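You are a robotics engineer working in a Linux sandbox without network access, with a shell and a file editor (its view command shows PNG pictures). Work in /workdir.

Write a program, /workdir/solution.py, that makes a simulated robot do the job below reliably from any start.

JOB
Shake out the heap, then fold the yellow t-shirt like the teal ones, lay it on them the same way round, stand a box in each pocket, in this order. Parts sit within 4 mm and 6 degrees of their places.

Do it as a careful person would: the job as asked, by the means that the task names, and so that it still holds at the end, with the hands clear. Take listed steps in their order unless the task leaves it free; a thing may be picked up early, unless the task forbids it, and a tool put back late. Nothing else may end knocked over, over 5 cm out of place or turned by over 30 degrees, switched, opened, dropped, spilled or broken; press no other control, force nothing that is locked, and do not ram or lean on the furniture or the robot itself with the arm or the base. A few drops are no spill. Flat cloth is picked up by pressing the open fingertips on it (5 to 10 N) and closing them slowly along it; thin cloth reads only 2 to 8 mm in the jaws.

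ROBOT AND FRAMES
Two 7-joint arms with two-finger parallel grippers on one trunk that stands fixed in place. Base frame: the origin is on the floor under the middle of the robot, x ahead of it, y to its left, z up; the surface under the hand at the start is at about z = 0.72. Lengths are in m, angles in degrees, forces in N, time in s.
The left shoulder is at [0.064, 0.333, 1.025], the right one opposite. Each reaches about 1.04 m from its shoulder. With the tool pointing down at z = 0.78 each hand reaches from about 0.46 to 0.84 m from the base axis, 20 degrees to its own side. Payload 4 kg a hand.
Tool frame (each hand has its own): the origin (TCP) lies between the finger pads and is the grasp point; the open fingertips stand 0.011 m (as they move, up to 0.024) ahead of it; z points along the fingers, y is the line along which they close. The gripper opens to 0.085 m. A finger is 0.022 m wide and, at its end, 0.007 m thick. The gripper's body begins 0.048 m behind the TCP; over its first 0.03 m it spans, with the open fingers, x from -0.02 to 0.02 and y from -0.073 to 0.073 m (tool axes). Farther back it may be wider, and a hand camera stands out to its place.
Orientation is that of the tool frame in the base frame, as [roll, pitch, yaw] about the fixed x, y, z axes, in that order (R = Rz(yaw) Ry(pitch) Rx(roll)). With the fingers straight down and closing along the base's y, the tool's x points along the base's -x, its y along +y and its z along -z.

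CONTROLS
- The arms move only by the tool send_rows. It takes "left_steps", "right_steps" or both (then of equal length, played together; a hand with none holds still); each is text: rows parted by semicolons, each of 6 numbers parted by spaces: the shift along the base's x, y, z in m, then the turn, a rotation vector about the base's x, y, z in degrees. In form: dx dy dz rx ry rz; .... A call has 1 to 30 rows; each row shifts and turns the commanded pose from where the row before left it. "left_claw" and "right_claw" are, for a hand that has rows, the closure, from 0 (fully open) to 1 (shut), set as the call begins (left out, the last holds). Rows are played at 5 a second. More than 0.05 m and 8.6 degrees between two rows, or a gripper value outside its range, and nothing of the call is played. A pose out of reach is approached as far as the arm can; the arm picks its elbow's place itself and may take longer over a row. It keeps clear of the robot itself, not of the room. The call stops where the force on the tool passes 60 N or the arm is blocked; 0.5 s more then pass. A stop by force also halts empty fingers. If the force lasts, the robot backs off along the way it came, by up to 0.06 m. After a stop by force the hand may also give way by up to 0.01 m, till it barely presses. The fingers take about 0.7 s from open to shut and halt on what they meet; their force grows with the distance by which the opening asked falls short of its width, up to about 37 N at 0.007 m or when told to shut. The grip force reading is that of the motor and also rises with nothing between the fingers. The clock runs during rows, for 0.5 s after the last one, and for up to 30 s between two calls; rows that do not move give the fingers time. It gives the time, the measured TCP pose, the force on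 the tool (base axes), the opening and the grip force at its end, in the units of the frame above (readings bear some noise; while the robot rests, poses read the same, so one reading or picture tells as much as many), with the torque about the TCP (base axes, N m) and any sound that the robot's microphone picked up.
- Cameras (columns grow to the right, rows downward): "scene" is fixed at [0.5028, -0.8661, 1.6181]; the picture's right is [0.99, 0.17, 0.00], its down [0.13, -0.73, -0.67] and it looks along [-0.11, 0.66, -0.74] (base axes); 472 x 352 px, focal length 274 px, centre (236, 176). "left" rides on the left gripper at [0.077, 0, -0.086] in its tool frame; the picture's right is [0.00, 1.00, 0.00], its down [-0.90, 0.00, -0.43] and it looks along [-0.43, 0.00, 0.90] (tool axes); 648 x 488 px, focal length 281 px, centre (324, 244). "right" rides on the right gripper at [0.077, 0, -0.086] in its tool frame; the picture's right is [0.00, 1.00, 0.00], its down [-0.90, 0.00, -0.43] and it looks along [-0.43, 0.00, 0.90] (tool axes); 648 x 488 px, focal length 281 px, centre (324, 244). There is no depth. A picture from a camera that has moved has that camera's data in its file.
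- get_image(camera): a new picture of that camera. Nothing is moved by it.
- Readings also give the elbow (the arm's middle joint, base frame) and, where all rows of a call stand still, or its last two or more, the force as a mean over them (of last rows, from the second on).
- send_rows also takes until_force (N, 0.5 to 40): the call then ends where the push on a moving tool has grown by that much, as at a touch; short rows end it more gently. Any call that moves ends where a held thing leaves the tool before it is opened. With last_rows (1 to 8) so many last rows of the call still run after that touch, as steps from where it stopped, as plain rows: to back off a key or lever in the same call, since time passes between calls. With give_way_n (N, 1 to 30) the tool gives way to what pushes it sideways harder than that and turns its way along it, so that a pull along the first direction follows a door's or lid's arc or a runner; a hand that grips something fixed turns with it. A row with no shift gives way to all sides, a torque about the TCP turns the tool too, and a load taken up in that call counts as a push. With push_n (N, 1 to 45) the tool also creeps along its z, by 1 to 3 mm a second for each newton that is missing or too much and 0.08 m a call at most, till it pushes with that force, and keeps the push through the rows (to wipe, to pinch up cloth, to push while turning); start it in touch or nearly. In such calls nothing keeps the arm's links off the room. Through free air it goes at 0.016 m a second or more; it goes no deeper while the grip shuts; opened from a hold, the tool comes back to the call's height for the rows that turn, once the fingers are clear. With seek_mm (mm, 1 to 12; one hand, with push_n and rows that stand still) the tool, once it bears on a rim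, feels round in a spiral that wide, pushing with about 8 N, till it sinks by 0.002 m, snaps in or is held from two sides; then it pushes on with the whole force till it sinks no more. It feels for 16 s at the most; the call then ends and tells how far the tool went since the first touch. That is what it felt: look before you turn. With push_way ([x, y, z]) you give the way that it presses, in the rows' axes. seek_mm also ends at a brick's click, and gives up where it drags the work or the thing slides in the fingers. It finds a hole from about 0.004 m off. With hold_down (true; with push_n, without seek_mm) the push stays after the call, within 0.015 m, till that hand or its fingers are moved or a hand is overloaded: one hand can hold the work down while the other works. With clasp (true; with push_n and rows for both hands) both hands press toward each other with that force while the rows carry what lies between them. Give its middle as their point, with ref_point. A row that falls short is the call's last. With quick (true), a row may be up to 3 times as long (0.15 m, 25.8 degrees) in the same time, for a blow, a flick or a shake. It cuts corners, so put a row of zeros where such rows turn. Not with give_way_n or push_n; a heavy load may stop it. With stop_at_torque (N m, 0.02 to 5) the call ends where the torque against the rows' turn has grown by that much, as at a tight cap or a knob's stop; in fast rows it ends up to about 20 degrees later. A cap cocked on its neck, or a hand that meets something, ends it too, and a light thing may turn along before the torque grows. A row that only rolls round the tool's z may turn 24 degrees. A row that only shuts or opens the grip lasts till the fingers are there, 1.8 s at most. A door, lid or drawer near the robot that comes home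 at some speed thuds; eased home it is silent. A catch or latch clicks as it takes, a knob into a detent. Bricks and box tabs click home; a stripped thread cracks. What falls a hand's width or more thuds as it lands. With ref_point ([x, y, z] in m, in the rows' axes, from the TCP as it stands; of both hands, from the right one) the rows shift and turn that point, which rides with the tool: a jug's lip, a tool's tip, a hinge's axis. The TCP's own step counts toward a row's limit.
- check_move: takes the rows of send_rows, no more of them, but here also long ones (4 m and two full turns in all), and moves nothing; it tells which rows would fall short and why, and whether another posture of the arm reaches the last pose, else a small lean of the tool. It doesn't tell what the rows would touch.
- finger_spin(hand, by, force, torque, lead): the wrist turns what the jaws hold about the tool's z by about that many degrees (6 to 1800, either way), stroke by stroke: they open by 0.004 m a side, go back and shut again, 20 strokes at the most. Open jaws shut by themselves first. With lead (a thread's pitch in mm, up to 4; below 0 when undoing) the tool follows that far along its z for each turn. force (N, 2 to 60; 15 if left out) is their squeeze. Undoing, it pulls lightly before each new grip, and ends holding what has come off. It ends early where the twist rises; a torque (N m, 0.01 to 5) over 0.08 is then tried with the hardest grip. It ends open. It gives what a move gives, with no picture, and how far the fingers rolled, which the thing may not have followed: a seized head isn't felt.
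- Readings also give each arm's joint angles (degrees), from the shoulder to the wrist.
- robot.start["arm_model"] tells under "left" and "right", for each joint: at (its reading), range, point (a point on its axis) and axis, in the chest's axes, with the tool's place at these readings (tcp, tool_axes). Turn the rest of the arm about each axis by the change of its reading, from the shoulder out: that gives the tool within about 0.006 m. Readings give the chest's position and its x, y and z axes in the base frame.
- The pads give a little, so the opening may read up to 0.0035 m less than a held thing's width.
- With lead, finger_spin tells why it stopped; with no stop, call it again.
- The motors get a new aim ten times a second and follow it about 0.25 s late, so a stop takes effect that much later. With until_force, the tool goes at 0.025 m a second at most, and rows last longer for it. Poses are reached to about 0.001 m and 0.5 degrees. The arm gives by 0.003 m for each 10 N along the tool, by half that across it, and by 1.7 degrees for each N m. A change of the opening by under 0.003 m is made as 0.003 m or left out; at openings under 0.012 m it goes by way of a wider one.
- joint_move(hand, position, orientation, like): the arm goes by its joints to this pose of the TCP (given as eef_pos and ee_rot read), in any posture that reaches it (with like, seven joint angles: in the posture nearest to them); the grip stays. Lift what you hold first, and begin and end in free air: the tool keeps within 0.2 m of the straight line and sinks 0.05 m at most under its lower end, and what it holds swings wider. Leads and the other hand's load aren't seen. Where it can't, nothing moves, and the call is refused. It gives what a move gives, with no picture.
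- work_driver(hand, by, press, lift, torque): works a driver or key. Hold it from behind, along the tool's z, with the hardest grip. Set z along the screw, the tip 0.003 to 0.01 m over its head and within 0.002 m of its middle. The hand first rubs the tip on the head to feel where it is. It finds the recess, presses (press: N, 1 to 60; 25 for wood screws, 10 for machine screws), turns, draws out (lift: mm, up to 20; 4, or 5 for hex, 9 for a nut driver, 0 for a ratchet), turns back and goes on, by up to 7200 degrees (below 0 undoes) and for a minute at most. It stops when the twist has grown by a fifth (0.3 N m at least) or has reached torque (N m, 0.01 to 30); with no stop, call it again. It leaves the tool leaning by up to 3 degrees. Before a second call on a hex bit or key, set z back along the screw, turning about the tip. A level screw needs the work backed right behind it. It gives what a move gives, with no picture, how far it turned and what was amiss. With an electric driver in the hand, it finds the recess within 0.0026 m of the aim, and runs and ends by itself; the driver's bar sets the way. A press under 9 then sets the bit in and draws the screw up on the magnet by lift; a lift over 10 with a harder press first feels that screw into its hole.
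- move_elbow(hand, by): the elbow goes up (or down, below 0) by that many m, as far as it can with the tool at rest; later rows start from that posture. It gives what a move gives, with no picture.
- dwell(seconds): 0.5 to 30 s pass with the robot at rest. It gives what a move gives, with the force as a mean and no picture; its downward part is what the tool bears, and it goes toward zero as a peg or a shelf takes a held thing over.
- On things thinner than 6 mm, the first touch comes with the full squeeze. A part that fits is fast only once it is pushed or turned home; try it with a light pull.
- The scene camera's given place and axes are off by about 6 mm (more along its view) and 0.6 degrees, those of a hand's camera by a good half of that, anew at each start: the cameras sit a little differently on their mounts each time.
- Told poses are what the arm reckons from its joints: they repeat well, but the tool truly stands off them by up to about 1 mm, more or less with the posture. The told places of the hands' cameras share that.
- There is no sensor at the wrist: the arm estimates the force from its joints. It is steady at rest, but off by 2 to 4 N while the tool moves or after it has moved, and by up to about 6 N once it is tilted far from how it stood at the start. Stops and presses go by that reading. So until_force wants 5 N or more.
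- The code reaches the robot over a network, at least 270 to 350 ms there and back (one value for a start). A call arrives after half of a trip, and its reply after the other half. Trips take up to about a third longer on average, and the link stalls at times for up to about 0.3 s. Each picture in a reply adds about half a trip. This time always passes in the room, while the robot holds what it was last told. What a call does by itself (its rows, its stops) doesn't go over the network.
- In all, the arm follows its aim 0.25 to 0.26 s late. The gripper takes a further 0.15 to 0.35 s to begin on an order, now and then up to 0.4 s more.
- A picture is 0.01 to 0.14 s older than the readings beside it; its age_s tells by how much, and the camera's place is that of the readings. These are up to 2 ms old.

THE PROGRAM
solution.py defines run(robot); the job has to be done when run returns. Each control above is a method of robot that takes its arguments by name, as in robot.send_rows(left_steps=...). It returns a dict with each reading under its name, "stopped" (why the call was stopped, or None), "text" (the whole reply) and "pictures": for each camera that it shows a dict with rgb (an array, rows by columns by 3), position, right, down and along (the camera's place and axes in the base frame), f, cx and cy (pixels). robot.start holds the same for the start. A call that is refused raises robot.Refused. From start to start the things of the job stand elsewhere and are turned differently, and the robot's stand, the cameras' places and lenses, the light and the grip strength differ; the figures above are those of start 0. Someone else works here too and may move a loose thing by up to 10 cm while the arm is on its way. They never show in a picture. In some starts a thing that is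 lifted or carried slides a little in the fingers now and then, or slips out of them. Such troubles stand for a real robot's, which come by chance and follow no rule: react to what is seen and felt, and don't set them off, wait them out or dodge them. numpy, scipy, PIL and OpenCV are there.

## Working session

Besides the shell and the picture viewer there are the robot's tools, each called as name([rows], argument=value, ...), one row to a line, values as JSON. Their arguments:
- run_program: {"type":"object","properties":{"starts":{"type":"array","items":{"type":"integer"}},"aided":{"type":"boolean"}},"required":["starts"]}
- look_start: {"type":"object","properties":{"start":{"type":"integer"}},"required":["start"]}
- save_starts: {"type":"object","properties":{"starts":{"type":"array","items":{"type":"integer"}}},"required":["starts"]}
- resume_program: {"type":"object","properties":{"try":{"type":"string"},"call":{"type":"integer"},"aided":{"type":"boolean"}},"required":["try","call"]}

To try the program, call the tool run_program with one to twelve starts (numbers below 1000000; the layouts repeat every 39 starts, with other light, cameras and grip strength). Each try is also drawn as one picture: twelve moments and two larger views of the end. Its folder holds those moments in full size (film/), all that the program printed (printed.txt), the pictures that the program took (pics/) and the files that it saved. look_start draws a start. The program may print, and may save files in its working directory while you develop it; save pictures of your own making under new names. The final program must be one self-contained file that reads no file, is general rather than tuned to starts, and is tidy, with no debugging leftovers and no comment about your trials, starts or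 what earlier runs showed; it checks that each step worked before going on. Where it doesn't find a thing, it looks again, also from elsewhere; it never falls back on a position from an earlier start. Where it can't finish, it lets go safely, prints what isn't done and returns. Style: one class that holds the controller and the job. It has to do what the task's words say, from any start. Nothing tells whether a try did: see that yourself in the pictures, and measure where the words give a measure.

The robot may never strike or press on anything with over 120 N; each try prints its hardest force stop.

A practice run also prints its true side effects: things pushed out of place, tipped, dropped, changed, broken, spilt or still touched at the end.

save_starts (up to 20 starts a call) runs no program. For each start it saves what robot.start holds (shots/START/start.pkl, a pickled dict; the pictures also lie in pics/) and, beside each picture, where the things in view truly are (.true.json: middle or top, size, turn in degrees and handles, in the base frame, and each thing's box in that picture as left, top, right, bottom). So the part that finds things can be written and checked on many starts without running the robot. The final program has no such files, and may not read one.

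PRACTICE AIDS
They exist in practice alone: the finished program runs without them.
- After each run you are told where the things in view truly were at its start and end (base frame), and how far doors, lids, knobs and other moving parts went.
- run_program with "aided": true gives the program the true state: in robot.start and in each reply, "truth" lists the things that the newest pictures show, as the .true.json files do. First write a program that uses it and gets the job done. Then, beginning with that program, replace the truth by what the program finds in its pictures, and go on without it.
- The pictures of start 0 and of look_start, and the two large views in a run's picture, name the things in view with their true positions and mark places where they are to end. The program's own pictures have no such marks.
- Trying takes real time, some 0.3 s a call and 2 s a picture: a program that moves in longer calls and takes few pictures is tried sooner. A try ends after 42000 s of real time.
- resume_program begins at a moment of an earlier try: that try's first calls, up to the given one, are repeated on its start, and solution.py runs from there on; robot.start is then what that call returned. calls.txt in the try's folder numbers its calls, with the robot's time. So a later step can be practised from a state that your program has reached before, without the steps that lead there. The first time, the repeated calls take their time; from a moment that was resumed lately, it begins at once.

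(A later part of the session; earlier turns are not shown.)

run_program(starts=[119,158,149,128,118,126,130,123,138,143,117,141], aided=true)

```text
start 119: the program ran to its end; ended at 586 s after 202 calls; force stops 0; side effects: none; picture: runs/039_start119/film.png
truly, at the start (base frame, m): yellow t-shirt middle [0.695, 0.763, 0.752], its own corners (two of the hem, then the upper outer ends) [[0.69, 0.684, 0.721], [0.691, 0.757, 0.721], [0.799, 0.801, 0.721], [0.612, 0.717, 0.721]], the middle of its top edge [0.728, 0.844, 0.725], 20% lying open; wafer cube box middle [0.316, -0.285, 0.757], turned 94.0 degrees; wafer cube box middle [0.409, -0.278, 0.757], turned -93.0 degrees; wafer cube box middle [0.475, -0.282, 0.757], turned -91.0 degrees; wafer cube box middle [0.541, -0.286, 0.757], turned -95.0 degrees; wafer cube box middle [0.607, -0.289, 0.757], turned -93.0 degrees; near empty carton flap middle [0.779, 0.016, 1.004], turned to 212.0 degrees (shut 0.0, open 190.0); folded teal t-shirt middle [0.517, -0.078, 0.755], turned -90.0 degrees; prize tray middle [0.46, -0.08, 0.733], turned -90.0 degrees; folded teal t-shirt middle [0.52, -0.082, 0.734], turned -90.0 degrees; cubes board middle [0.469, -0.282, 0.723], turned -93.0 degrees; strawberry wafer multipack middle [0.801, -0.306, 0.977], turned 87.0 degrees; pandan wafer multipack middle [0.801, -0.308, 0.889], turned 87.0 degrees
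truly, at the end (base frame, m): yellow t-shirt middle [0.53, 0.326, 0.725], its own corners (two of the hem, then the upper outer ends) [[0.313, 0.163, 0.726], [0.315, 0.481, 0.723], [0.618, 0.494, 0.727], [0.599, 0.139, 0.721]], the middle of its top edge [0.725, 0.33, 0.722], 90% lying open; wafer cube box middle [0.316, -0.285, 0.757], turned 94.0 degrees; wafer cube box middle [0.409, -0.278, 0.757], turned -93.0 degrees; wafer cube box middle [0.475, -0.282, 0.757], turned -91.0 degrees; wafer cube box middle [0.541, -0.286, 0.757], turned -95.0 degrees; wafer cube box middle [0.607, -0.289, 0.757], turned -93.0 degrees; barcode reader power key middle [0.33, 0.762, 0.763], slid to -0.0 (shut 0.0, open 0.002); barcode reader clear key middle [0.316, 0.738, 0.763], slid to -0.0 (shut 0.0, open 0.002); folded teal t-shirt middle [0.517, -0.078, 0.755], turned -90.0 degrees; barcode reader middle [0.34, 0.74, 0.742], turned -30.0 degrees; near empty carton flap middle [0.779, 0.016, 1.004], turned to 212.0 degrees (shut 0.0, open 190.0); folded teal t-shirt middle [0.52, -0.082, 0.734], turned -90.0 degrees; prize tray middle [0.46, -0.08, 0.733], turned -90.0 degrees; orange wafer pack middle [0.352, 0.938, 0.752], turned 3.0 degrees; strawberry wafer pack middle [0.52, 0.885, 0.731], turned -86.0 degrees; chocolate wafer pack middle [0.35, 0.94, 0.731], turned -2.0 degrees
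truly, parts that move: near empty carton flap turns from 0 (shut) to 190 (open) degrees: 212 at the start, 212 to 212 on the way, 212 at the end; left full carton flap turns from 0 (shut) to 190 (open) degrees: 243 at the start, 243 to 243 on the way, 243 at the end; barcode reader power key slides from 0 (shut) to 2 (open) mm: -0 at the start, -0 to -0 on the way, -0 at the end; barcode reader clear key slides from 0 (shut) to 2 (open) mm: -0 at the start, -0 to -0 on the way, -0 at the end; cardboard liner flap turns from 0 (shut) to 93 (open) degrees: 93 at the start, 93 to 93 on the way, 93 at the end

start 158: the program ran to its end; ended at 685 s after 237 calls; force stops 0; side effects: none; picture: runs/039_start158/film.png
truly, at the start (base frame, m): yellow t-shirt middle [0.695, 0.763, 0.752], its own corners (two of the hem, then the upper outer ends) [[0.69, 0.684, 0.721], [0.691, 0.757, 0.721], [0.799, 0.801, 0.721], [0.612, 0.717, 0.721]], the middle of its top edge [0.728, 0.844, 0.725], 20% lying open; wafer cube box middle [0.316, -0.285, 0.757], turned 94.0 degrees; wafer cube box middle [0.409, -0.278, 0.757], turned -93.0 degrees; wafer cube box middle [0.475, -0.282, 0.757], turned -91.0 degrees; wafer cube box middle [0.541, -0.286, 0.757], turned -95.0 degrees; wafer cube box middle [0.607, -0.289, 0.757], turned -93.0 degrees; cubes board middle [0.469, -0.282, 0.723], turned -93.0 degrees; near empty carton flap middle [0.779, 0.016, 1.004], turned to 212.0 degrees (shut 0.0, open 190.0); folded teal t-shirt middle [0.517, -0.078, 0.755], turned -90.0 degrees; strawberry wafer multipack middle [0.801, -0.306, 0.977], turned 87.0 degrees; folded teal t-shirt middle [0.52, -0.082, 0.734], turned -90.0 degrees; prize tray middle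 [0.46, -0.08, 0.733], turned -90.0 degrees; pandan wafer multipack middle [0.801, -0.308, 0.889], turned 87.0 degrees; left full carton flap middle [0.534, -0.605, 1.122], turned to 243.0 degrees (shut 0.0, open 190.0); strawberry wafer multipack middle [0.867, -0.308, 0.977], turned 87.0 degrees; pandan wafer multipack middle [0.788, -0.52, 0.889], turned 87.0 degrees
truly, at the end (base frame, m): yellow t-shirt middle [0.5, 0.301, 0.728], its own corners (two of the hem, then the upper outer ends) [[0.322, 0.131, 0.722], [0.318, 0.455, 0.723], [0.547, 0.491, 0.728], [0.556, 0.123, 0.727]], the middle of its top edge [0.617, 0.313, 0.722], 66% lying open; wafer cube box middle [0.316, -0.285, 0.757], turned 94.0 degrees; wafer cube box middle [0.409, -0.278, 0.757], turned -93.0 degrees; wafer cube box middle [0.475, -0.282, 0.757], turned -91.0 degrees; wafer cube box middle [0.541, -0.286, 0.757], turned -95.0 degrees; wafer cube box middle [0.607, -0.289, 0.757], turned -93.0 degrees; barcode reader power key middle [0.33, 0.762, 0.763], slid to -0.0 (shut 0.0, open 0.002); barcode reader clear key middle [0.316, 0.738, 0.763], slid to -0.0 (shut 0.0, open 0.002); folded teal t-shirt middle [0.523, -0.084, 0.755], turned -88.0 degrees; barcode reader middle [0.34, 0.74, 0.742], turned -30.0 degrees; near empty carton flap middle [0.779, 0.016, 1.004], turned to 212.0 degrees (shut 0.0, open 190.0); folded teal t-shirt middle [0.523, -0.083, 0.734], turned -90.0 degrees; prize tray middle [0.46, -0.08, 0.733], turned -90.0 degrees; orange wafer pack middle [0.352, 0.938, 0.752], turned 3.0 degrees; strawberry wafer pack middle [0.52, 0.885, 0.731], turned -86.0 degrees; chocolate wafer pack middle [0.35, 0.94, 0.731], turned -2.0 degrees
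truly, parts that move: near empty carton flap turns from 0 (shut) to 190 (open) degrees: 212 at the start, 212 to 212 on the way, 212 at the end; left full carton flap turns from 0 (shut) to 190 (open) degrees: 243 at the start, 243 to 243 on the way, 243 at the end; barcode reader power key slides from 0 (shut) to 2 (open) mm: -0 at the start, -0 to -0 on the way, -0 at the end; barcode reader clear key slides from 0 (shut) to 2 (open) mm: -0 at the start, -0 to -0 on the way, -0 at the end; cardboard liner flap turns from 0 (shut) to 93 (open) degrees: 93 at the start, 93 to 93 on the way, 93 at the end

start 149: the program ran to its end; ended at 567 s after 202 calls; force stops 0; side effects: none; picture: runs/039_start149/film.png
truly, at the start (base frame, m): yellow t-shirt middle [0.791, 0.664, 0.752], its own corners (two of the hem, then the upper outer ends) [[0.791, 0.585, 0.721], [0.787, 0.658, 0.721], [0.892, 0.708, 0.721], [0.711, 0.614, 0.721]], the middle of its top edge [0.819, 0.747, 0.725], 21% lying open; wafer cube box middle [0.47, -0.366, 0.757], turned 96.0 degrees; wafer cube box middle [0.479, -0.43, 0.757], turned -4.0 degrees; wafer cube box middle [0.546, -0.383, 0.757], turned -87.0 degrees; wafer cube box middle [0.619, -0.405, 0.757], turned -178.0 degrees; wafer cube box middle [0.718, -0.364, 0.756], turned -148.0 degrees; cubes board middle [0.54, -0.383, 0.723], turned -89.0 degrees; left full carton flap middle [0.634, -0.705, 1.122], turned to 243.0 degrees (shut 0.0, open 190.0); folded teal t-shirt middle [0.617, -0.178, 0.755], turned -90.0 degrees; folded teal t-shirt middle [0.62, -0.182, 0.734], turned -90.0 degrees; prize tray middle [0.56, -0.18, 0.733], turned -90.0 degrees; pandan wafer multipack middle [0.888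, -0.621, 0.889], turned 87.0 degrees; near empty carton flap middle [0.879, -0.085, 1.004], turned to 212.0 degrees (shut 0.0, open 190.0)
truly, at the end (base frame, m): yellow t-shirt middle [0.583, 0.232, 0.725], its own corners (two of the hem, then the upper outer ends) [[0.369, 0.07, 0.724], [0.383, 0.374, 0.726], [0.658, 0.394, 0.721], [0.668, 0.061, 0.721]], the middle of its top edge [0.778, 0.236, 0.722], 89% lying open; wafer cube box middle [0.47, -0.366, 0.757], turned 96.0 degrees; wafer cube box middle [0.479, -0.43, 0.757], turned -4.0 degrees; wafer cube box middle [0.546, -0.383, 0.757], turned -87.0 degrees; wafer cube box middle [0.619, -0.405, 0.757], turned -178.0 degrees; wafer cube box middle [0.718, -0.364, 0.756], turned -148.0 degrees; barcode reader clear key middle [0.416, 0.638, 0.763], slid to -0.0 (shut 0.0, open 0.002); barcode reader power key middle [0.43, 0.662, 0.763], slid to -0.0 (shut 0.0, open 0.002); barcode reader middle [0.44, 0.64, 0.742], turned -30.0 degrees; folded teal t-shirt middle [0.617, -0.179, 0.755], turned -90.0 degrees; prize tray middle [0.56, -0.18, 0.733], turned -90.0 degrees; folded teal t-shirt middle [0.62, -0.182, 0.734], turned -90.0 degrees; near empty carton flap middle [0.879, -0.085, 1.004], turned to 212.0 degrees (shut 0.0, open 190.0); orange wafer pack middle [0.452, 0.838, 0.752], turned 3.0 degrees; chocolate wafer pack middle [0.45, 0.84, 0.731], turned -2.0 degrees; cubes board middle [0.54, -0.383, 0.723], turned -89.0 degrees
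truly, parts that move: left full carton flap turns from 0 (shut) to 190 (open) degrees: 243 at the start, 243 to 243 on the way, 243 at the end; near empty carton flap turns from 0 (shut) to 190 (open) degrees: 212 at the start, 212 to 212 on the way, 212 at the end; barcode reader clear key slides from 0 (shut) to 2 (open) mm: -0 at the start, -0 to -0 on the way, -0 at the end; barcode reader power key slides from 0 (shut) to 2 (open) mm: -0 at the start, -0 to -0 on the way, -0 at the end; cardboard liner flap turns from 0 (shut) to 93 (open) degrees: 93 at the start, 93 to 93 on the way, 93 at the end

start 128: the program ran to its end; ended at 337 s after 114 calls; force stops 0; side effects: none; picture: runs/039_start128/film.png
truly, at the start (base frame, m): yellow t-shirt middle [0.854, 0.601, 0.752], its own corners (two of the hem, then the upper outer ends) [[0.856, 0.522, 0.721], [0.85, 0.594, 0.721], [0.954, 0.648, 0.721], [0.775, 0.548, 0.721]], the middle of its top edge [0.879, 0.685, 0.725], 21% lying open; wafer cube box middle [0.45, -0.428, 0.757], turned -94.0 degrees; wafer cube box middle [0.527, -0.402, 0.757], turned -114.0 degrees; wafer cube box middle [0.529, -0.476, 0.757], turned 155.0 degrees; wafer cube box middle [0.648, -0.435, 0.757], turned -94.0 degrees; wafer cube box middle [0.741, -0.414, 0.757], turned -111.0 degrees; prize tray middle [0.61, -0.23, 0.733], turned -90.0 degrees; folded teal t-shirt middle [0.667, -0.229, 0.755], turned -90.0 degrees; cubes board middle [0.576, -0.433, 0.723], turned -92.0 degrees; folded teal t-shirt middle [0.67, -0.232, 0.734], turned -90.0 degrees
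truly, at the end (base frame, m): yellow t-shirt middle [0.664, 0.184, 0.736], its own corners (two of the hem, then the upper outer ends) [[0.589, 0.118, 0.722], [0.705, -0.033, 0.722], [0.654, 0.108, 0.729], [0.616, 0.41, 0.736]], the middle of its top edge [0.598, 0.209, 0.722], 39% lying open; wafer cube box middle [0.45, -0.428, 0.757], turned -94.0 degrees; wafer cube box middle [0.527, -0.402, 0.757], turned -114.0 degrees; wafer cube box middle [0.529, -0.476, 0.757], turned 155.0 degrees; wafer cube box middle [0.648, -0.435, 0.757], turned -94.0 degrees; wafer cube box middle [0.741, -0.414, 0.757], turned -111.0 degrees; barcode reader clear key middle [0.466, 0.588, 0.763], slid to -0.0 (shut 0.0, open 0.002); barcode reader power key middle [0.48, 0.612, 0.763], slid to -0.0 (shut 0.0, open 0.002); barcode reader middle [0.49, 0.59, 0.742], turned -30.0 degrees; folded teal t-shirt middle [0.667, -0.229, 0.755], turned -90.0 degrees; prize tray middle [0.61, -0.23, 0.733], turned -90.0 degrees; folded teal t-shirt middle [0.67, -0.232, 0.734], turned -90.0 degrees; near empty carton flap middle [0.929, -0.135, 1.004], turned to 212.0 degrees (shut 0.0, open 190.0); orange wafer pack middle [0.502, 0.788, 0.752], turned 3.0 degrees; chocolate wafer pack middle [0.5, 0.79, 0.731], turned -2.0 degrees; cubes board middle [0.576, -0.433, 0.723], turned -92.0 degrees
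truly, parts that move: left full carton flap turns from 0 (shut) to 190 (open) degrees: 243 at the start, 243 to 243 on the way, 243 at the end; near empty carton flap turns from 0 (shut) to 190 (open) degrees: 212 at the start, 212 to 212 on the way, 212 at the end; barcode reader power key slides from 0 (shut) to 2 (open) mm: -0 at the start, -0 to -0 on the way, -0 at the end; barcode reader clear key slides from 0 (shut) to 2 (open) mm: -0 at the start, -0 to -0 on the way, -0 at the end

start 118: the program ran to its end; ended at 628 s after 218 calls; force stops 0; side effects: none; picture: runs/039_start118/film.png
truly, at the start (base frame, m): yellow t-shirt middle [0.837, 0.527, 0.752], its own corners (two of the hem, then the upper outer ends) [[0.834, 0.447, 0.721], [0.833, 0.52, 0.721], [0.94, 0.567, 0.721], [0.755, 0.479, 0.721]], the middle of its top edge [0.868, 0.608, 0.725], 21% lying open; wafer cube box middle [0.395, -0.475, 0.757], turned 114.0 degrees; wafer cube box middle [0.49, -0.475, 0.757], turned -90.0 degrees; wafer cube box middle [0.555, -0.534, 0.756], turned 115.0 degrees; wafer cube box middle [0.641, -0.491, 0.757], turned 87.0 degrees; wafer cube box middle [0.688, -0.475, 0.757], turned -90.0 degrees; cubes board middle [0.55, -0.475, 0.723], turned -90.0 degrees; prize tray middle [0.56, -0.28, 0.733], turned -90.0 degrees; folded teal t-shirt middle [0.617, -0.278, 0.755], turned -90.0 degrees; folded teal t-shirt middle [0.62, -0.282, 0.734], turned -90.0 degrees; near empty carton flap middle [0.879, -0.184, 1.004], turned to 212.0 degrees (shut 0.0, open 190.0); strawberry wafer multipack middle [0.901, -0.506, 0.977], turned 87.0 degrees; pandan wafer multipack middle [0.901, -0.508, 0.889], turned 87.0 degrees
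truly, at the end (base frame, m): yellow t-shirt middle [0.573, 0.153, 0.733], its own corners (two of the hem, then the upper outer ends) [[0.599, -0.065, 0.728], [0.649, 0.08, 0.738], [0.613, 0.369, 0.73], [0.504, -0.032, 0.728]], the middle of its top edge [0.628, 0.173, 0.743], 38% lying open; wafer cube box middle [0.395, -0.475, 0.757], turned 114.0 degrees; wafer cube box middle [0.49, -0.475, 0.757], turned -90.0 degrees; wafer cube box middle [0.555, -0.534, 0.756], turned 115.0 degrees; wafer cube box middle [0.641, -0.491, 0.757], turned 87.0 degrees; wafer cube box middle [0.688, -0.475, 0.757], turned -90.0 degrees; barcode reader power key middle [0.43, 0.562, 0.763], slid to -0.0 (shut 0.0, open 0.002); barcode reader clear key middle [0.416, 0.538, 0.763], slid to -0.0 (shut 0.0, open 0.002); barcode reader middle [0.44, 0.54, 0.742], turned -30.0 degrees; folded teal t-shirt middle [0.618, -0.28, 0.755], turned -89.0 degrees; prize tray middle [0.56, -0.28, 0.733], turned -90.0 degrees; folded teal t-shirt middle [0.621, -0.282, 0.734], turned -90.0 degrees; orange wafer pack middle [0.452, 0.738, 0.752], turned 3.0 degrees; near empty carton flap middle [0.879, -0.184, 1.004], turned to 212.0 degrees (shut 0.0, open 190.0); chocolate wafer pack middle [0.45, 0.74, 0.731], turned -2.0 degrees; cubes board middle [0.55, -0.475, 0.723], turned -90.0 degrees
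truly, parts that move: near empty carton flap turns from 0 (shut) to 190 (open) degrees: 212 at the start, 212 to 212 on the way, 212 at the end; barcode reader clear key slides from 0 (shut) to 2 (open) mm: -0 at the start, -0 to -0 on the way, -0 at the end; barcode reader power key slides from 0 (shut) to 2 (open) mm: -0 at the start, -0 to -0 on the way, -0 at the end; cardboard liner flap turns from 0 (shut) to 93 (open) degrees: 93 at the start, 93 to 93 on the way, 93 at the end

start 126: the program ran to its end; ended at 618 s after 220 calls; force stops 0; side effects: none; picture: runs/039_start126/film.png
truly, at the start (base frame, m): yellow t-shirt middle [0.73, 0.542, 0.752], its own corners (two of the hem, then the upper outer ends) [[0.747, 0.465, 0.721], [0.728, 0.535, 0.721], [0.82, 0.607, 0.721], [0.663, 0.476, 0.721]], the middle of its top edge [0.74, 0.629, 0.725], 20% lying open; wafer cube box middle [0.332, -0.483, 0.757], turned 173.0 degrees; wafer cube box middle [0.403, -0.505, 0.757], turned -86.0 degrees; wafer cube box middle [0.469, -0.5, 0.757], turned -84.0 degrees; wafer cube box middle [0.528, -0.503, 0.757], turned 75.0 degrees; wafer cube box middle [0.601, -0.491, 0.757], turned -86.0 degrees; strawberry wafer multipack middle [0.801, -0.506, 0.977], turned 87.0 degrees; cubes board middle [0.463, -0.501, 0.723], turned -86.0 degrees; pandan wafer multipack middle [0.801, -0.509, 0.889], turned 87.0 degrees; pandan wafer multipack middle [0.788, -0.72, 0.889], turned 87.0 degrees; near empty carton flap middle [0.779, -0.185, 1.004], turned to 212.0 degrees (shut 0.0, open 190.0); folded teal t-shirt middle [0.517, -0.278, 0.755], turned -90.0 degrees; pandan wafer multipack middle [0.854, -0.726, 0.889], turned 87.0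 degrees; folded teal t-shirt middle [0.52, -0.282, 0.734], turned -90.0 degrees; prize tray middle [0.46, -0.28, 0.733], turned -90.0 degrees; blue crate middle [0.926, -0.661, 1.022], turned -93.0 degrees
truly, at the end (base frame, m): yellow t-shirt middle [0.502, 0.162, 0.728], its own corners (two of the hem, then the upper outer ends) [[0.315, 0.003, 0.726], [0.327, 0.321, 0.722], [0.544, 0.322, 0.733], [0.553, -0.027, 0.737]], the middle of its top edge [0.624, 0.154, 0.723], 65% lying open; wafer cube box middle [0.332, -0.483, 0.757], turned 173.0 degrees; wafer cube box middle [0.403, -0.505, 0.757], turned -86.0 degrees; wafer cube box middle [0.469, -0.5, 0.757], turned -84.0 degrees; wafer cube box middle [0.528, -0.503, 0.757], turned 75.0 degrees; wafer cube box middle [0.601, -0.491, 0.757], turned -86.0 degrees; near empty carton flap middle [0.779, -0.185, 1.004], turned to 212.0 degrees (shut 0.0, open 190.0); barcode reader power key middle [0.33, 0.562, 0.763], slid to -0.0 (shut 0.0, open 0.002); barcode reader clear key middle [0.316, 0.538, 0.763], slid to -0.0 (shut 0.0, open 0.002); folded teal t-shirt middle [0.517, -0.278, 0.755], turned -90.0 degrees; barcode reader middle [0.34, 0.54, 0.742], turned -30.0 degrees; folded teal t-shirt middle [0.52, -0.282, 0.734], turned -90.0 degrees; orange wafer pack middle [0.352, 0.738, 0.752], turned 3.0 degrees; strawberry wafer pack middle [0.52, 0.685, 0.731], turned -86.0 degrees; prize tray middle [0.46, -0.28, 0.733], turned -90.0 degrees; chocolate wafer pack middle [0.35, 0.74, 0.731], turned -2.0 degrees
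truly, parts that move: near empty carton flap turns from 0 (shut) to 190 (open) degrees: 212 at the start, 212 to 212 on the way, 212 at the end; barcode reader clear key slides from 0 (shut) to 2 (open) mm: -0 at the start, -0 to -0 on the way, -0 at the end; barcode reader power key slides from 0 (shut) to 2 (open) mm: -0 at the start, -0 to -0 on the way, -0 at the end; cardboard liner flap turns from 0 (shut) to 93 (open) degrees: 93 at the start, 93 to 93 on the way, 93 at the end

start 130: the program ran to its end; ended at 354 s after 122 calls; force stops 0; side effects: none; picture: runs/039_start130/film.png
truly, at the start (base frame, m): yellow t-shirt middle [0.721, 0.595, 0.752], its own corners (two of the hem, then the upper outer ends) [[0.752, 0.521, 0.721], [0.72, 0.587, 0.721], [0.798, 0.674, 0.721], [0.667, 0.517, 0.721]], the middle of its top edge [0.715, 0.682, 0.725], 21% lying open; wafer cube box middle [0.261, -0.519, 0.737], turned -21.0 degrees; wafer cube box middle [0.387, -0.472, 0.757], turned -70.0 degrees; wafer cube box middle [0.456, -0.425, 0.757], turned -88.0 degrees; wafer cube box middle [0.516, -0.447, 0.757], turned 49.0 degrees; wafer cube box middle [0.613, -0.474, 0.757], turned 109.0 degrees; prize tray middle [0.46, -0.23, 0.733], turned -90.0 degrees; full carton middle [0.55, -0.983, 1.059], turned -86.0 degrees; folded teal t-shirt middle [0.517, -0.228, 0.755], turned -90.0 degrees; folded teal t-shirt middle [0.52, -0.232, 0.734], turned -90.0 degrees; sealed wafer case middle [0.55, -0.983, 0.834], turned -86.0 degrees; near empty carton flap middle [0.779, -0.135, 1.004], turned to 212.0 degrees (shut 0.0, open 190.0)
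truly, at the end (base frame, m): yellow t-shirt middle [0.522, 0.165, 0.725], its own corners (two of the hem, then the upper outer ends) [[0.317, -0.003, 0.724], [0.297, 0.314, 0.727], [0.588, 0.36, 0.721], [0.609, 0.001, 0.721]], the middle of its top edge [0.716, 0.16, 0.722], 90% lying open; wafer cube box middle [0.261, -0.519, 0.737], turned -21.0 degrees; wafer cube box middle [0.387, -0.472, 0.757], turned -70.0 degrees; wafer cube box middle [0.456, -0.425, 0.757], turned -88.0 degrees; wafer cube box middle [0.516, -0.447, 0.757], turned 49.0 degrees; wafer cube box middle [0.613, -0.474, 0.757], turned 109.0 degrees; near empty carton flap middle [0.779, -0.135, 1.004], turned to 212.0 degrees (shut 0.0, open 190.0); barcode reader power key middle [0.33, 0.612, 0.763], slid to -0.0 (shut 0.0, open 0.002); barcode reader clear key middle [0.316, 0.588, 0.763], slid to -0.0 (shut 0.0, open 0.002); folded teal t-shirt middle [0.517, -0.228, 0.755], turned -90.0 degrees; barcode reader middle [0.34, 0.59, 0.742], turned -30.0 degrees; folded teal t-shirt middle [0.52, -0.232, 0.734], turned -90.0 degrees; prize tray middle [0.46, -0.23, 0.733], turned -90.0 degrees; orange wafer pack middle [0.352, 0.788, 0.752], turned 3.0 degrees; strawberry wafer pack middle [0.52, 0.735, 0.731], turned -86.0 degrees; chocolate wafer pack middle [0.35, 0.79, 0.731], turned -2.0 degrees
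truly, parts that move: near empty carton flap turns from 0 (shut) to 190 (open) degrees: 212 at the start, 212 to 212 on the way, 212 at the end; barcode reader clear key slides from 0 (shut) to 2 (open) mm: -0 at the start, -0 to -0 on the way, -0 at the end; barcode reader power key slides from 0 (shut) to 2 (open) mm: -0 at the start, -0 to -0 on the way, -0 at the end

start 123: the program ran to its end; ended at 608 s after 216 calls; force stops 0; side effects: none; picture: runs/039_start123/film.png
truly, at the start (base frame, m): yellow t-shirt middle [0.674, 0.443, 0.752], its own corners (two of the hem, then the upper outer ends) [[0.704, 0.369, 0.721], [0.673, 0.435, 0.721], [0.752, 0.521, 0.721], [0.619, 0.366, 0.721]], the middle of its top edge [0.67, 0.53, 0.725], 21% lying open; wafer cube box middle [0.258, -0.601, 0.757], turned 153.0 degrees; wafer cube box middle [0.339, -0.578, 0.757], turned 79.0 degrees; wafer cube box middle [0.408, -0.596, 0.757], turned -90.0 degrees; wafer cube box middle [0.478, -0.634, 0.757], turned -107.0 degrees; wafer cube box middle [0.54, -0.601, 0.757], turned -92.0 degrees; folded teal t-shirt middle [0.467, -0.378, 0.755], turned -90.0 degrees; near empty carton flap middle [0.729, -0.285, 1.004], turned to 212.0 degrees (shut 0.0, open 190.0); strawberry wafer multipack middle [0.751, -0.606, 0.977], turned 87.0 degrees; folded teal t-shirt middle [0.47, -0.382, 0.734], turned -90.0 degrees; prize tray middle [0.41, -0.38, 0.733], turned -90.0 degrees; cubes board middle [0.402, -0.596, 0.723], turned -92.0 degrees; pandan wafer multipack middle [0.751, -0.609, 0.889], turned 87.0 degrees; strawberry wafer multipack middle [0.817, -0.608, 0.977], turned 87.0 degrees
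truly, at the end (base frame, m): yellow t-shirt middle [0.45, 0.131, 0.732], its own corners (two of the hem, then the upper outer ends) [[0.445, -0.08, 0.722], [0.485, 0.066, 0.756], [0.486, 0.23, 0.748], [0.444, -0.019, 0.721]], the middle of its top edge [0.519, 0.124, 0.722], 34% lying open; wafer cube box middle [0.258, -0.601, 0.757], turned 153.0 degrees; wafer cube box middle [0.339, -0.578, 0.757], turned 79.0 degrees; wafer cube box middle [0.408, -0.596, 0.757], turned -90.0 degrees; wafer cube box middle [0.478, -0.634, 0.757], turned -107.0 degrees; wafer cube box middle [0.54, -0.601, 0.757], turned -92.0 degrees; near empty carton flap middle [0.729, -0.285, 1.004], turned to 212.0 degrees (shut 0.0, open 190.0); folded teal t-shirt middle [0.467, -0.378, 0.755], turned -90.0 degrees; barcode reader power key middle [0.28, 0.462, 0.763], slid to -0.0 (shut 0.0, open 0.002); barcode reader clear key middle [0.266, 0.438, 0.763], slid to -0.0 (shut 0.0, open 0.002); strawberry wafer pack middle [0.47, 0.585, 0.731], turned -86.0 degrees; barcode reader middle [0.29, 0.44, 0.742], turned -30.0 degrees; folded teal t-shirt middle [0.47, -0.382, 0.734], turned -90.0 degrees; orange wafer pack middle [0.302, 0.638, 0.752], turned 3.0 degrees; strawberry wafer multipack middle [0.751, -0.606, 0.977], turned 87.0 degrees; prize tray middle [0.41, -0.38, 0.733], turned -90.0 degrees
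truly, parts that move: near empty carton flap turns from 0 (shut) to 190 (open) degrees: 212 at the start, 212 to 212 on the way, 212 at the end; barcode reader clear key slides from 0 (shut) to 2 (open) mm: -0 at the start, -0 to -0 on the way, -0 at the end; barcode reader power key slides from 0 (shut) to 2 (open) mm: -0 at the start, -0 to -0 on the way, -0 at the end; cardboard liner flap turns from 0 (shut) to 93 (open) degrees: 93 at the start, 93 to 93 on the way, 93 at the end

start 138: the program ran to its end; ended at 633 s after 213 calls; force stops 0; side effects: none; picture: runs/039_start138/film.png
truly, at the start (base frame, m): yellow t-shirt middle [0.704, 0.183, 0.752], its own corners (two of the hem, then the upper outer ends) [[0.716, 0.104, 0.721], [0.701, 0.176, 0.721], [0.797, 0.242, 0.721], [0.632, 0.121, 0.721]], the middle of its top edge [0.718, 0.269, 0.725], 21% lying open; wafer cube box middle [0.324, -0.775, 0.757], turned -92.0 degrees; wafer cube box middle [0.307, -0.88, 0.737], turned -3.0 degrees; wafer cube box middle [0.456, -0.804, 0.757], turned -74.0 degrees; wafer cube box middle [0.522, -0.775, 0.757], turned -92.0 degrees; wafer cube box middle [0.381, -0.782, 0.757], turned -114.0 degrees; barcode reader clear key middle [0.316, 0.238, 0.763], slid to -0.0 (shut 0.0, open 0.002); barcode reader middle [0.34, 0.24, 0.742], turned -30.0 degrees; prize tray middle [0.46, -0.58, 0.733], turned -90.0 degrees; barcode reader power key middle [0.33, 0.262, 0.763], slid to -0.0 (shut 0.0, open 0.002); folded teal t-shirt middle [0.517, -0.578, 0.755], turned -90.0 degrees; folded teal t-shirt middle [0.52, -0.582, 0.734], turned -90.0 degrees; near empty carton flap middle [0.779, -0.485, 1.004], turned to 212.0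 degrees (shut 0.0, open 190.0)
truly, at the end (base frame, m): yellow t-shirt middle [0.492, -0.127, 0.726], its own corners (two of the hem, then the upper outer ends) [[0.293, -0.271, 0.722], [0.318, 0.027, 0.722], [0.549, 0.054, 0.727], [0.546, -0.292, 0.732]], the middle of its top edge [0.629, -0.148, 0.722], 72% lying open; wafer cube box middle [0.324, -0.775, 0.757], turned -92.0 degrees; wafer cube box middle [0.307, -0.88, 0.737], turned -3.0 degrees; wafer cube box middle [0.456, -0.804, 0.757], turned -74.0 degrees; wafer cube box middle [0.522, -0.775, 0.757], turned -92.0 degrees; wafer cube box middle [0.381, -0.782, 0.757], turned -114.0 degrees; barcode reader power key middle [0.33, 0.262, 0.763], slid to -0.0 (shut 0.0, open 0.002); barcode reader clear key middle [0.316, 0.238, 0.763], slid to -0.0 (shut 0.0, open 0.002); folded teal t-shirt middle [0.517, -0.579, 0.755], turned -89.0 degrees; barcode reader middle [0.34, 0.24, 0.742], turned -30.0 degrees; near empty carton flap middle [0.779, -0.485, 1.004], turned to 212.0 degrees (shut 0.0, open 190.0); orange wafer pack middle [0.352, 0.438, 0.752], turned 3.0 degrees; folded teal t-shirt middle [0.521, -0.582, 0.734], turned -90.0 degrees; prize tray middle [0.46, -0.58, 0.733], turned -90.0 degrees; strawberry wafer pack middle [0.52, 0.385, 0.731], turned -86.0 degrees; chocolate wafer pack middle [0.35, 0.44, 0.731], turned -2.0 degrees
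truly, parts that move: barcode reader clear key slides from 0 (shut) to 2 (open) mm: -0 at the start, -0 to -0 on the way, -0 at the end; barcode reader power key slides from 0 (shut) to 2 (open) mm: -0 at the start, -0 to -0 on the way, -0 at the end; near empty carton flap turns from 0 (shut) to 190 (open) degrees: 212 at the start, 212 to 212 on the way, 212 at the end; cardboard liner flap turns from 0 (shut) to 93 (open) degrees: 93 at the start, 93 to 93 on the way, 93 at the end

start 143: the program ran to its end; ended at 528 s after 188 calls; force stops 0; side effects: none; picture: runs/039_start143/film.png
truly, at the start (base frame, m): yellow t-shirt middle [0.778, 0.414, 0.752], its own corners (two of the hem, then the upper outer ends) [[0.761, 0.337, 0.721], [0.773, 0.409, 0.721], [0.886, 0.435, 0.721], [0.689, 0.382, 0.721]], the middle of its top edge [0.823, 0.489, 0.725], 21% lying open; wafer cube box middle [0.316, -0.547, 0.755], turned 131.0 degrees; wafer cube box middle [0.441, -0.633, 0.756], turned -67.0 degrees; wafer cube box middle [0.506, -0.575, 0.757], turned -88.0 degrees; wafer cube box middle [0.573, -0.638, 0.755], turned 84.0 degrees; wafer cube box middle [0.66, -0.623, 0.757], turned -45.0 degrees; cubes board middle [0.5, -0.575, 0.723], turned -90.0 degrees; folded teal t-shirt middle [0.567, -0.378, 0.755], turned -90.0 degrees; prize tray middle [0.51, -0.38, 0.733], turned -90.0 degrees; folded teal t-shirt middle [0.57, -0.382, 0.734], turned -90.0 degrees; strawberry wafer multipack middle [0.851, -0.606, 0.977], turned 87.0 degrees; pandan wafer multipack middle [0.851, -0.609, 0.889], turned 87.0 degrees; near empty carton flap middle [0.829, -0.285, 1.004], turned to 212.0 degrees (shut 0.0, open 190.0)
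truly, at the end (base frame, m): yellow t-shirt middle [0.548, 0.12, 0.731], its own corners (two of the hem, then the upper outer ends) [[0.382, -0.012, 0.722], [0.435, 0.219, 0.738], [0.564, 0.281, 0.755], [0.558, -0.119, 0.721]], the middle of its top edge [0.603, 0.129, 0.727], 45% lying open; wafer cube box middle [0.316, -0.547, 0.755], turned 131.0 degrees; wafer cube box middle [0.441, -0.633, 0.756], turned -67.0 degrees; wafer cube box middle [0.506, -0.575, 0.757], turned -88.0 degrees; wafer cube box middle [0.573, -0.638, 0.755], turned 84.0 degrees; wafer cube box middle [0.66, -0.623, 0.757], turned -45.0 degrees; barcode reader power key middle [0.38, 0.462, 0.763], slid to -0.0 (shut 0.0, open 0.002); barcode reader clear key middle [0.366, 0.438, 0.763], slid to -0.0 (shut 0.0, open 0.002); near empty carton flap middle [0.829, -0.285, 1.004], turned to 212.0 degrees (shut 0.0, open 190.0); barcode reader middle [0.39, 0.44, 0.742], turned -30.0 degrees; folded teal t-shirt middle [0.567, -0.378, 0.755], turned -90.0 degrees; orange wafer pack middle [0.402, 0.638, 0.752], turned 3.0 degrees; folded teal t-shirt middle [0.57, -0.382, 0.734], turned -90.0 degrees; prize tray middle [0.51, -0.38, 0.733], turned -90.0 degrees; chocolate wafer pack middle [0.4, 0.64, 0.731], turned -2.0 degrees; strawberry wafer pack middle [0.57, 0.585, 0.731], turned -86.0 degrees
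truly, parts that move: near empty carton flap turns from 0 (shut) to 190 (open) degrees: 212 at the start, 212 to 212 on the way, 212 at the end; barcode reader clear key slides from 0 (shut) to 2 (open) mm: -0 at the start, -0 to -0 on the way, -0 at the end; barcode reader power key slides from 0 (shut) to 2 (open) mm: -0 at the start, -0 to -0 on the way, -0 at the end

start 117: the program ran to its end; ended at 566 s after 204 calls; force stops 0; side effects: none; picture: runs/039_start117/film.png
truly, at the start (base frame, m): yellow t-shirt middle [0.706, 0.474, 0.752], its own corners (two of the hem, then the upper outer ends) [[0.708, 0.395, 0.721], [0.702, 0.467, 0.721], [0.806, 0.521, 0.721], [0.627, 0.421, 0.721]], the middle of its top edge [0.731, 0.558, 0.725], 21% lying open; wafer cube box middle [0.305, -0.511, 0.757], turned -38.0 degrees; wafer cube box middle [0.399, -0.571, 0.757], turned -81.0 degrees; wafer cube box middle [0.379, -0.502, 0.757], turned 174.0 degrees; wafer cube box middle [0.522, -0.525, 0.757], turned -92.0 degrees; wafer cube box middle [0.606, -0.588, 0.755], turned 49.0 degrees; left full carton flap middle [0.534, -0.855, 1.122], turned to 243.0 degrees (shut 0.0, open 190.0); cubes board middle [0.45, -0.525, 0.723], turned -90.0 degrees; near empty carton flap middle [0.779, -0.235, 1.004], turned to 212.0 degrees (shut 0.0, open 190.0); folded teal t-shirt middle [0.517, -0.328, 0.755], turned -90.0 degrees; folded teal t-shirt middle [0.52, -0.332, 0.734], turned -90.0 degrees; prize tray middle [0.46, -0.33, 0.733], turned -90.0 degrees; pandan wafer multipack middle [0.801, -0.559, 0.889], turned 87.0 degrees
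truly, at the end (base frame, m): yellow t-shirt middle [0.531, 0.136, 0.725], its own corners (two of the hem, then the upper outer ends) [[0.299, 0.005, 0.722], [0.33, 0.285, 0.723], [0.625, 0.258, 0.727], [0.611, -0.047, 0.721]], the middle of its top edge [0.718, 0.141, 0.722], 88% lying open; wafer cube box middle [0.305, -0.511, 0.757], turned -38.0 degrees; wafer cube box middle [0.399, -0.571, 0.757], turned -81.0 degrees; wafer cube box middle [0.379, -0.502, 0.757], turned 174.0 degrees; wafer cube box middle [0.522, -0.525, 0.757], turned -92.0 degrees; wafer cube box middle [0.606, -0.588, 0.755], turned 49.0 degrees; near empty carton flap middle [0.779, -0.235, 1.004], turned to 212.0 degrees (shut 0.0, open 190.0); barcode reader power key middle [0.33, 0.512, 0.763], slid to -0.0 (shut 0.0, open 0.002); barcode reader clear key middle [0.316, 0.488, 0.763], slid to -0.0 (shut 0.0, open 0.002); folded teal t-shirt middle [0.517, -0.328, 0.755], turned -90.0 degrees; barcode reader middle [0.34, 0.49, 0.742], turned -30.0 degrees; orange wafer pack middle [0.352, 0.688, 0.752], turned 3.0 degrees; folded teal t-shirt middle [0.52, -0.332, 0.734], turned -90.0 degrees; strawberry wafer pack middle [0.52, 0.635, 0.731], turned -86.0 degrees; chocolate wafer pack middle [0.35, 0.69, 0.731], turned -2.0 degrees; prize tray middle [0.46, -0.33, 0.733], turned -90.0 degrees
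truly, parts that move: left full carton flap turns from 0 (shut) to 190 (open) degrees: 243 at the start, 243 to 243 on the way, 243 at the end; near empty carton flap turns from 0 (shut) to 190 (open) degrees: 212 at the start, 212 to 212 on the way, 212 at the end; barcode reader power key slides from 0 (shut) to 2 (open) mm: -0 at the start, -0 to -0 on the way, -0 at the end; barcode reader clear key slides from 0 (shut) to 2 (open) mm: -0 at the start, -0 to -0 on the way, -0 at the end; cardboard liner flap turns from 0 (shut) to 93 (open) degrees: 93 at the start, 93 to 93 on the way, 93 at the end

start 141: the program ran to its end; ended at 428 s after 154 calls; force stops 0; side effects: none; picture: runs/039_start141/film.png
truly, at the start (base frame, m): yellow t-shirt middle [0.799, 0.408, 0.752], its own corners (two of the hem, then the upper outer ends) [[0.806, 0.328, 0.721], [0.796, 0.401, 0.721], [0.896, 0.46, 0.721], [0.723, 0.35, 0.721]], the middle of its top edge [0.819, 0.492, 0.725], 21% lying open; wafer cube box middle [0.413, -0.68, 0.737], turned 178.0 degrees; wafer cube box middle [0.544, -0.675, 0.737], turned 177.0 degrees; wafer cube box middle [0.556, -0.563, 0.757], turned -133.0 degrees; wafer cube box middle [0.622, -0.575, 0.757], turned -92.0 degrees; wafer cube box middle [0.694, -0.611, 0.757], turned -60.0 degrees; prize tray middle [0.56, -0.38, 0.733], turned -90.0 degrees; folded teal t-shirt middle [0.617, -0.378, 0.755], turned -90.0 degrees; folded teal t-shirt middle [0.62, -0.382, 0.734], turned -90.0 degrees; cubes board middle [0.55, -0.575, 0.723], turned -90.0 degrees
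truly, at the end (base frame, m): yellow t-shirt middle [0.583, 0.06, 0.725], its own corners (two of the hem, then the upper outer ends) [[0.381, -0.095, 0.721], [0.365, 0.219, 0.729], [0.665, 0.266, 0.726], [0.65, -0.095, 0.721]], the middle of its top edge [0.779, 0.054, 0.722], 89% lying open; wafer cube box middle [0.413, -0.68, 0.737], turned 178.0 degrees; wafer cube box middle [0.544, -0.675, 0.737], turned 177.0 degrees; wafer cube box middle [0.556, -0.563, 0.757], turned -133.0 degrees; wafer cube box middle [0.622, -0.575, 0.757], turned -92.0 degrees; wafer cube box middle [0.694, -0.611, 0.757], turned -60.0 degrees; barcode reader power key middle [0.43, 0.462, 0.763], slid to -0.0 (shut 0.0, open 0.002); barcode reader clear key middle [0.416, 0.438, 0.763], slid to -0.0 (shut 0.0, open 0.002); barcode reader middle [0.44, 0.44, 0.742], turned -30.0 degrees; folded teal t-shirt middle [0.617, -0.378, 0.755], turned -90.0 degrees; near empty carton flap middle [0.879, -0.285, 1.004], turned to 212.0 degrees (shut 0.0, open 190.0); orange wafer pack middle [0.452, 0.638, 0.752], turned 3.0 degrees; folded teal t-shirt middle [0.62, -0.382, 0.734], turned -90.0 degrees; prize tray middle [0.56, -0.38, 0.733], turned -90.0 degrees; chocolate wafer pack middle [0.45, 0.64, 0.731], turned -2.0 degrees; strawberry wafer pack middle [0.62, 0.585, 0.731], turned -86.0 degrees
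truly, parts that move: near empty carton flap turns from 0 (shut) to 190 (open) degrees: 212 at the start, 212 to 212 on the way, 212 at the end; barcode reader clear key slides from 0 (shut) to 2 (open) mm: -0 at the start, -0 to -0 on the way, -0 at the end; barcode reader power key slides from 0 (shut) to 2 (open) mm: -0 at the start, -0 to -0 on the way, -0 at the end
```

```bash
cd /workdir/runs; for d in 039_start*; do echo "== $d"; grep -v -E " pic | press | pinched | stretch | hanging|^real|u\+|badge| pile \[| half | laid |calib|^reset|block" $d/log.txt | sed 's/^#[0-9]* t=//; s/ area=[0-9.]*//; s/state //; s/packet \[[^]]*\]/P/; s/filled=//; s/ j\[[^]]*\]//g; s/up=False//; s/square=/sq=/; s/cover=//' | tr -d "'" | sed 's/drag/d/g; s/sleeves/s/g; s/hem/h/g' | cut -c1-130 | tr '\n' ';' | cut -c1-1300; echo; done
```

```text
== 039_start117
73 [heap]  ;103 [d]  ;142 [d, s]  sq=True 0.828;174 [d, s, h]  sq=True 0.968;174 flat lack=0.027 bent=-0.000;212 [d, s, h, s]  sq=True 0.714;244 [d, s, h, s, h]  sq=True 0.992;244 flat lack=0.009 bent=-0.016;313 P -179 L=0.208 W=0.192 0.97 u=-0.004 d=0.032 room=0.009 out=0.003;319 spin [-1.6, 1.3, 9.8];330 P 2 L=0.207 W=0.192 0.97 u=-0.003 d=0.031 room=0.010 out=0.002;376 P 5 L=0.209 W=0.197 0.95 u=-0.004 d=0.035 room=0.009 out=0.007;FORCED redo;385 [fold]  ;423 [d]  sq=False 0.323;452 [d]  ;490 [d, s]  ;525 [d, s, s]  sq=True 0.641;559 [d, s, s, h]  sq=True 0.971;559 flat lack=0.016 bent=0.059;FLAT AGAIN;not done: the shirt and the boxes (enough);566 end;

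== 039_start118
67 [heap]  ;100 [d]  ;139 [d, s]  sq=True 0.622;171 [d, s, h]  sq=True 0.985;171 flat lack=0.010 bent=-0.004;250 P 171 L=0.207 W=0.192 0.96 u=-0.002 d=0.033 room=0.007 out=0.005;255 spin [1.2, -0.4, 5.8];  #93 !! [] stopped in row 3 (left hand): the held thing left the tool; the commanded pose is now the  [1, 56, -61, 87, 51, 68, 50;268 P 5 L=0.205 W=0.192 0.96 u=0.002 d=0.032 room=0.007 out=0.004;324 P -7 L=0.210 W=0.194 0.93 u=-0.003 d=0.043 room=0.002 out=0.010;the shirt does not lie square on the pile;332 [fold]  ;384 [d]  ;416 [d]  ;449 [d, s]  ;484 [d, s, s]  ;517 [d]  ;556 [d, s]  ;593 [d, s, h]  sq=True 0.890;not done: the shirt and the boxes (the shirt would not lie flat);628 end;

== 039_start119
70 [heap]  ;103 [d]  ;145 [d, s]  ;185 [d, s, s]  sq=True 0.526;218 [d, s, s, h]  sq=True 0.986;218 flat lack=0.007 bent=0.034;254 slide | l [365, 264, 749, -178, 0, -9] F[-2, 1, 1] gap 0.0000 | r [619, 270, 750, -178, -6, -27] F[1, 0, 2] gap 0.0000;256 slid | l [367, 100, 748, -178, 0, -3] F[-1, 2, 4] gap 0.0000 | r [623, 107, 749, -178, 0, -12] F[2, 1, 3] gap 0.0000;310 P 180 L=0.208 W=0.176 0.95 u=0.003 d=0.046 room=-0.004 out=0.008;316 spin [0.3, -0.3, 10.2];327 P -0 L=0.208 W=0.174 0.91 u=0.006 d=0.037 room=-0.003 out=0.011;385 P -2 L=0.210 W=0.175 0.93 u=0.003 d=0.046 room=-0.004 out=0.008;FORCED redo;396 [fold]  ;437 [d]  ;467 [d]  ;502 [d, s]  ;542 [d, s, s]  sq=True 0.615;580 [d, s, s, h]  sq=True 0.980;580 flat lack=0.010 bent=0.017;FLAT AGAIN;not done: the shirt and the boxes (enough);586 end;

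== 039_start123
68 [heap]  ;98 [d]  ;133 [d, s]  sq=True 0.814;166 [d, s, h]  sq=True 0.990;166 flat lack=0.008 bent=-0.023;245 P 180 L=0.211 W=0.184 0.93 u=0.000 d=0.042 room=-0.011 out=0.016;251 spin [-1.7, -0.1, 7.0];262 P 7 L=0.208 W=0.190 0.94 u=0.005 d=0.040 room=-0.004 out=0.010;307 P 1 L=0.215 W=0.194 0.94 u=-0.001 d=0.045 room=0.003 out=0.007;FORCED redo;321 [fold]  ;371 [d]  ;406 [d]  ;439 [d, s]  ;466 [d]  ;506 [d, s]  ;544 [d, s, s]  sq=True 0.642;577 [d, s, s, h] up=True sq=True 0.971;not done: the shirt and the boxes (the shirt would not lie flat);608 end;

== 039_start126
73 [heap]  ;107 [d]  ;141 [d, s]  sq=True 0.764;172 [d, s, h]  sq=True 0.982;172 flat lack=0.010 bent=-0.003;252 P 176 L=0.202 W=0.200 0.96 u=0.002 d=0.033 room=0.001 out=0.004;257 spin [-1.1, 1.0, 6.6];268 P 5 L=0.203 W=0.200 0.96 u=0.004 d=0.030 room=0.006 out=0.003;325 P 3 L=0.207 W=0.204 0.93 u=0.006 d=0.035 room=0.005 out=0.008;the folded shirt is not of the piles size;333 [fold]  ;368 [d]  ;398 [d]  ;433 [d, s]  ;472 [d, s, s]  sq=True 0.529;510 [d, s, s, h]  sq=True 0.960;510 flat lack=0.020 bent=-0.007;541 [d, s, s, h, s]  sq=True 0.589;579 [d, s, s, h, s, h]  sq=True 0.942;579 flat lack=0.028 bent=0.012;not done: the shirt and the boxes (the shirt would not lie flat);618 end;

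== 039_start128
66 [heap]  ;100 [d]  ;139 [d, s]  sq=True 0.666;  #54 !! [] stopped in row 7 (right hand): the held thing left the tool; the commanded pose is now the [20, -7, 18, 83, 2, 92, -92;the cloth slipped from the fingers;175 [d, s, failed]  ;207 [d]  ;239 [d]  ;268 [d]  ;306 [d, s]  ;not done: the shirt and the boxes (the shirt would not lie flat);336 end;

== 039_start130
72 [heap]  ;106 [d]  ;144 [d, s]  sq=True 0.759;177 [d, s, h]  sq=True 0.994;177 flat lack=0.001 bent=-0.044;205 [fold]  ;241 [d]  ;275 [d, s]  ;309 [d, s, s]  sq=True 0.580;347 [d, s, s, h]  sq=True 0.989;347 flat lack=0.006 bent=-0.024;FLAT AGAIN;not done: the shirt and the boxes (enough);354 end;

== 039_start138
67 [heap]  ;101 [d]  ;136 [d, s]  sq=True 0.778;173 [d, s, h]  sq=True 0.968;173 flat lack=0.018 bent=-0.008;265 P -176 L=0.205 W=0.185 0.96 u=0.003 d=0.029 room=0.010 out=0.003;272 spin [-0.8, 0.0, 8.6];  #94 !! [] stopped in row 3 (right hand): the held thing left the tool; the commanded pose is now the [52, 9, 55, 95, -8, 80, 10];284 P -2 L=0.202 W=0.188 0.94 u=0.002 d=0.033 room=0.003 out=0.006;330 P -5 L=0.203 W=0.185 0.93 u=0.003 d=0.034 room=-0.003 out=0.008;the folded shirt is not of the piles size;340 [fold]  ;376 [d]  ;411 [d]  ;446 [d, s]  ;488 [d, s, h] up=True sq=True 0.897;517 [d]  ;552 [d, s]  sq=True 0.552;589 [d, s, h]  sq=True 0.960;589 flat lack=0.023 bent=-0.030;not done: the shirt and the boxes (the shirt would not lie flat);633 end;

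== 039_start141
64 [heap]  ;95 [d]  ;132 [d, s]  sq=True 0.736;165 [d, s, h]  sq=True 1.000;165 flat lack=-0.003 bent=-0.006;238 P -174 L=0.214 W=0.206 0.92 u=0.009 d=0.039 room=0.001 out=0.009;the folded shirt is not of the piles size;246 [fold]  ;278 [d]  ;316 [d, s]  ;351 [d, s, h]  sq=True 0.952;351 flat lack=0.036 bent=0.031;385 [d, s, h, s]  sq=True 0.638;423 [d, s, h, s, h]  sq=True 0.979;423 flat lack=0.012 bent=-0.035;FLAT AGAIN;not done: the shirt and the boxes (enough);428 end;

== 039_start143
63 [heap]  ;94 [d]  ;130 [d, s]  sq=True 0.781;167 [d, s, h]  sq=True 0.999;167 flat lack=0.001 bent=-0.007;241 P 172 L=0.214 W=0.207 0.92 u=-0.003 d=0.035 room=0.012 out=0.011;the folded shirt is not of the piles size;252 [fold]  ;285 [d]  ;314 [d]  ;351 [d, s]  ;389 [d, s, s]  sq=True 0.606;422 [d, s, s, h] up=True sq=True 0.980;451 [d]  ;488 [d, s]  ;not done: the shirt and the boxes (the shirt would not lie flat);528 end;

== 039_start149
67 [heap]  ;97 [d]  ;136 [d, s]  ;174 [d, s, s]  sq=True 0.643;211 [d, s, s, h]  sq=True 0.969;211 flat lack=0.018 bent=0.021;242 slide | l [411, 172, 750, 178, 0, -12] F[-1, 0, 6] gap 0.0000 | r [668, 164, 750, 178, 0, -21] F[0, 2, 3] gap 0.0000;244 slid | l [417, 85, 748, 178, 0, 0] F[-1, 1, 9] gap 0.0000 | r [674, 77, 749, 178, -3, -6] F[-2, 2, 5] gap 0.0000;297 P 180 L=0.212 W=0.194 0.92 u=0.010 d=0.038 room=0.004 out=0.008;302 spin [-1.8, -0.6, 7.2];  #113 !! [] stopped in row 3 (left hand): the held thing left the tool; the commanded pose is now the  [-10, 49, -56, 98, 46, 60,;315 P 0 L=0.212 W=0.198 0.90 u=0.006 d=0.038 room=0.004 out=0.008;367 P -4 L=0.215 W=0.194 0.90 u=0.009 d=0.046 room=-0.001 out=0.008;FORCED redo;377 [fold]  ;414 [d]  ;450 [d]  ;488 [d, s]  ;524 [d, s, s]  sq=True 0.567;561 [d, s, s, h]  sq=True 0.979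;561 flat lack=0.012 bent=0.013;FLAT AGAIN;not done: the shirt and the boxes (enough);566 end;

== 039_start158
65 [heap]  ;96 [d]  ;133 [d, s]  ;170 [d, s, s]  sq=True 0.543;203 [d, s, s, h]  sq=True 0.981;203 flat lack=0.012 bent=0.028;242 slide | l [356, 260, 748, -178, 0, -6] F[0, 0, 5] gap 0.0000 | r [609, 267, 750, -178, -6, -24] F[1, 0, 5] gap 0.0000;245 slid | l [359, 105, 748, -178, 0, 0] F[-1, 2, 8] gap 0.0000 | r [615, 112, 749, -178, 0, -9] F[1, 2, 4] gap 0.0000;299 P -173 L=0.218 W=0.187 0.92 u=0.003 d=0.040 room=0.006 out=0.009;309 spin [-0.9, -0.6, 9.8];320 P 2 L=0.215 W=0.192 0.92 u=0.005 d=0.033 room=0.010 out=0.008;365 P 0 L=0.216 W=0.188 0.93 u=0.004 d=0.043 room=0.003 out=0.006;FORCED redo;374 [fold]  ;412 [d]  ;446 [d]  ;486 [d, s]  ;523 [d, s, s]  sq=False 0.487;561 [d, s, s, h]  sq=True 0.963;561 flat lack=0.020 bent=0.014;599 [d, s, s, h, s]  sq=True 0.765;637 [d, s, s, h, s, h]  sq=True 0.945;637 flat lack=0.026 bent=0.018;not done: the shirt and the boxes (the shirt would not lie flat);684 end;
```

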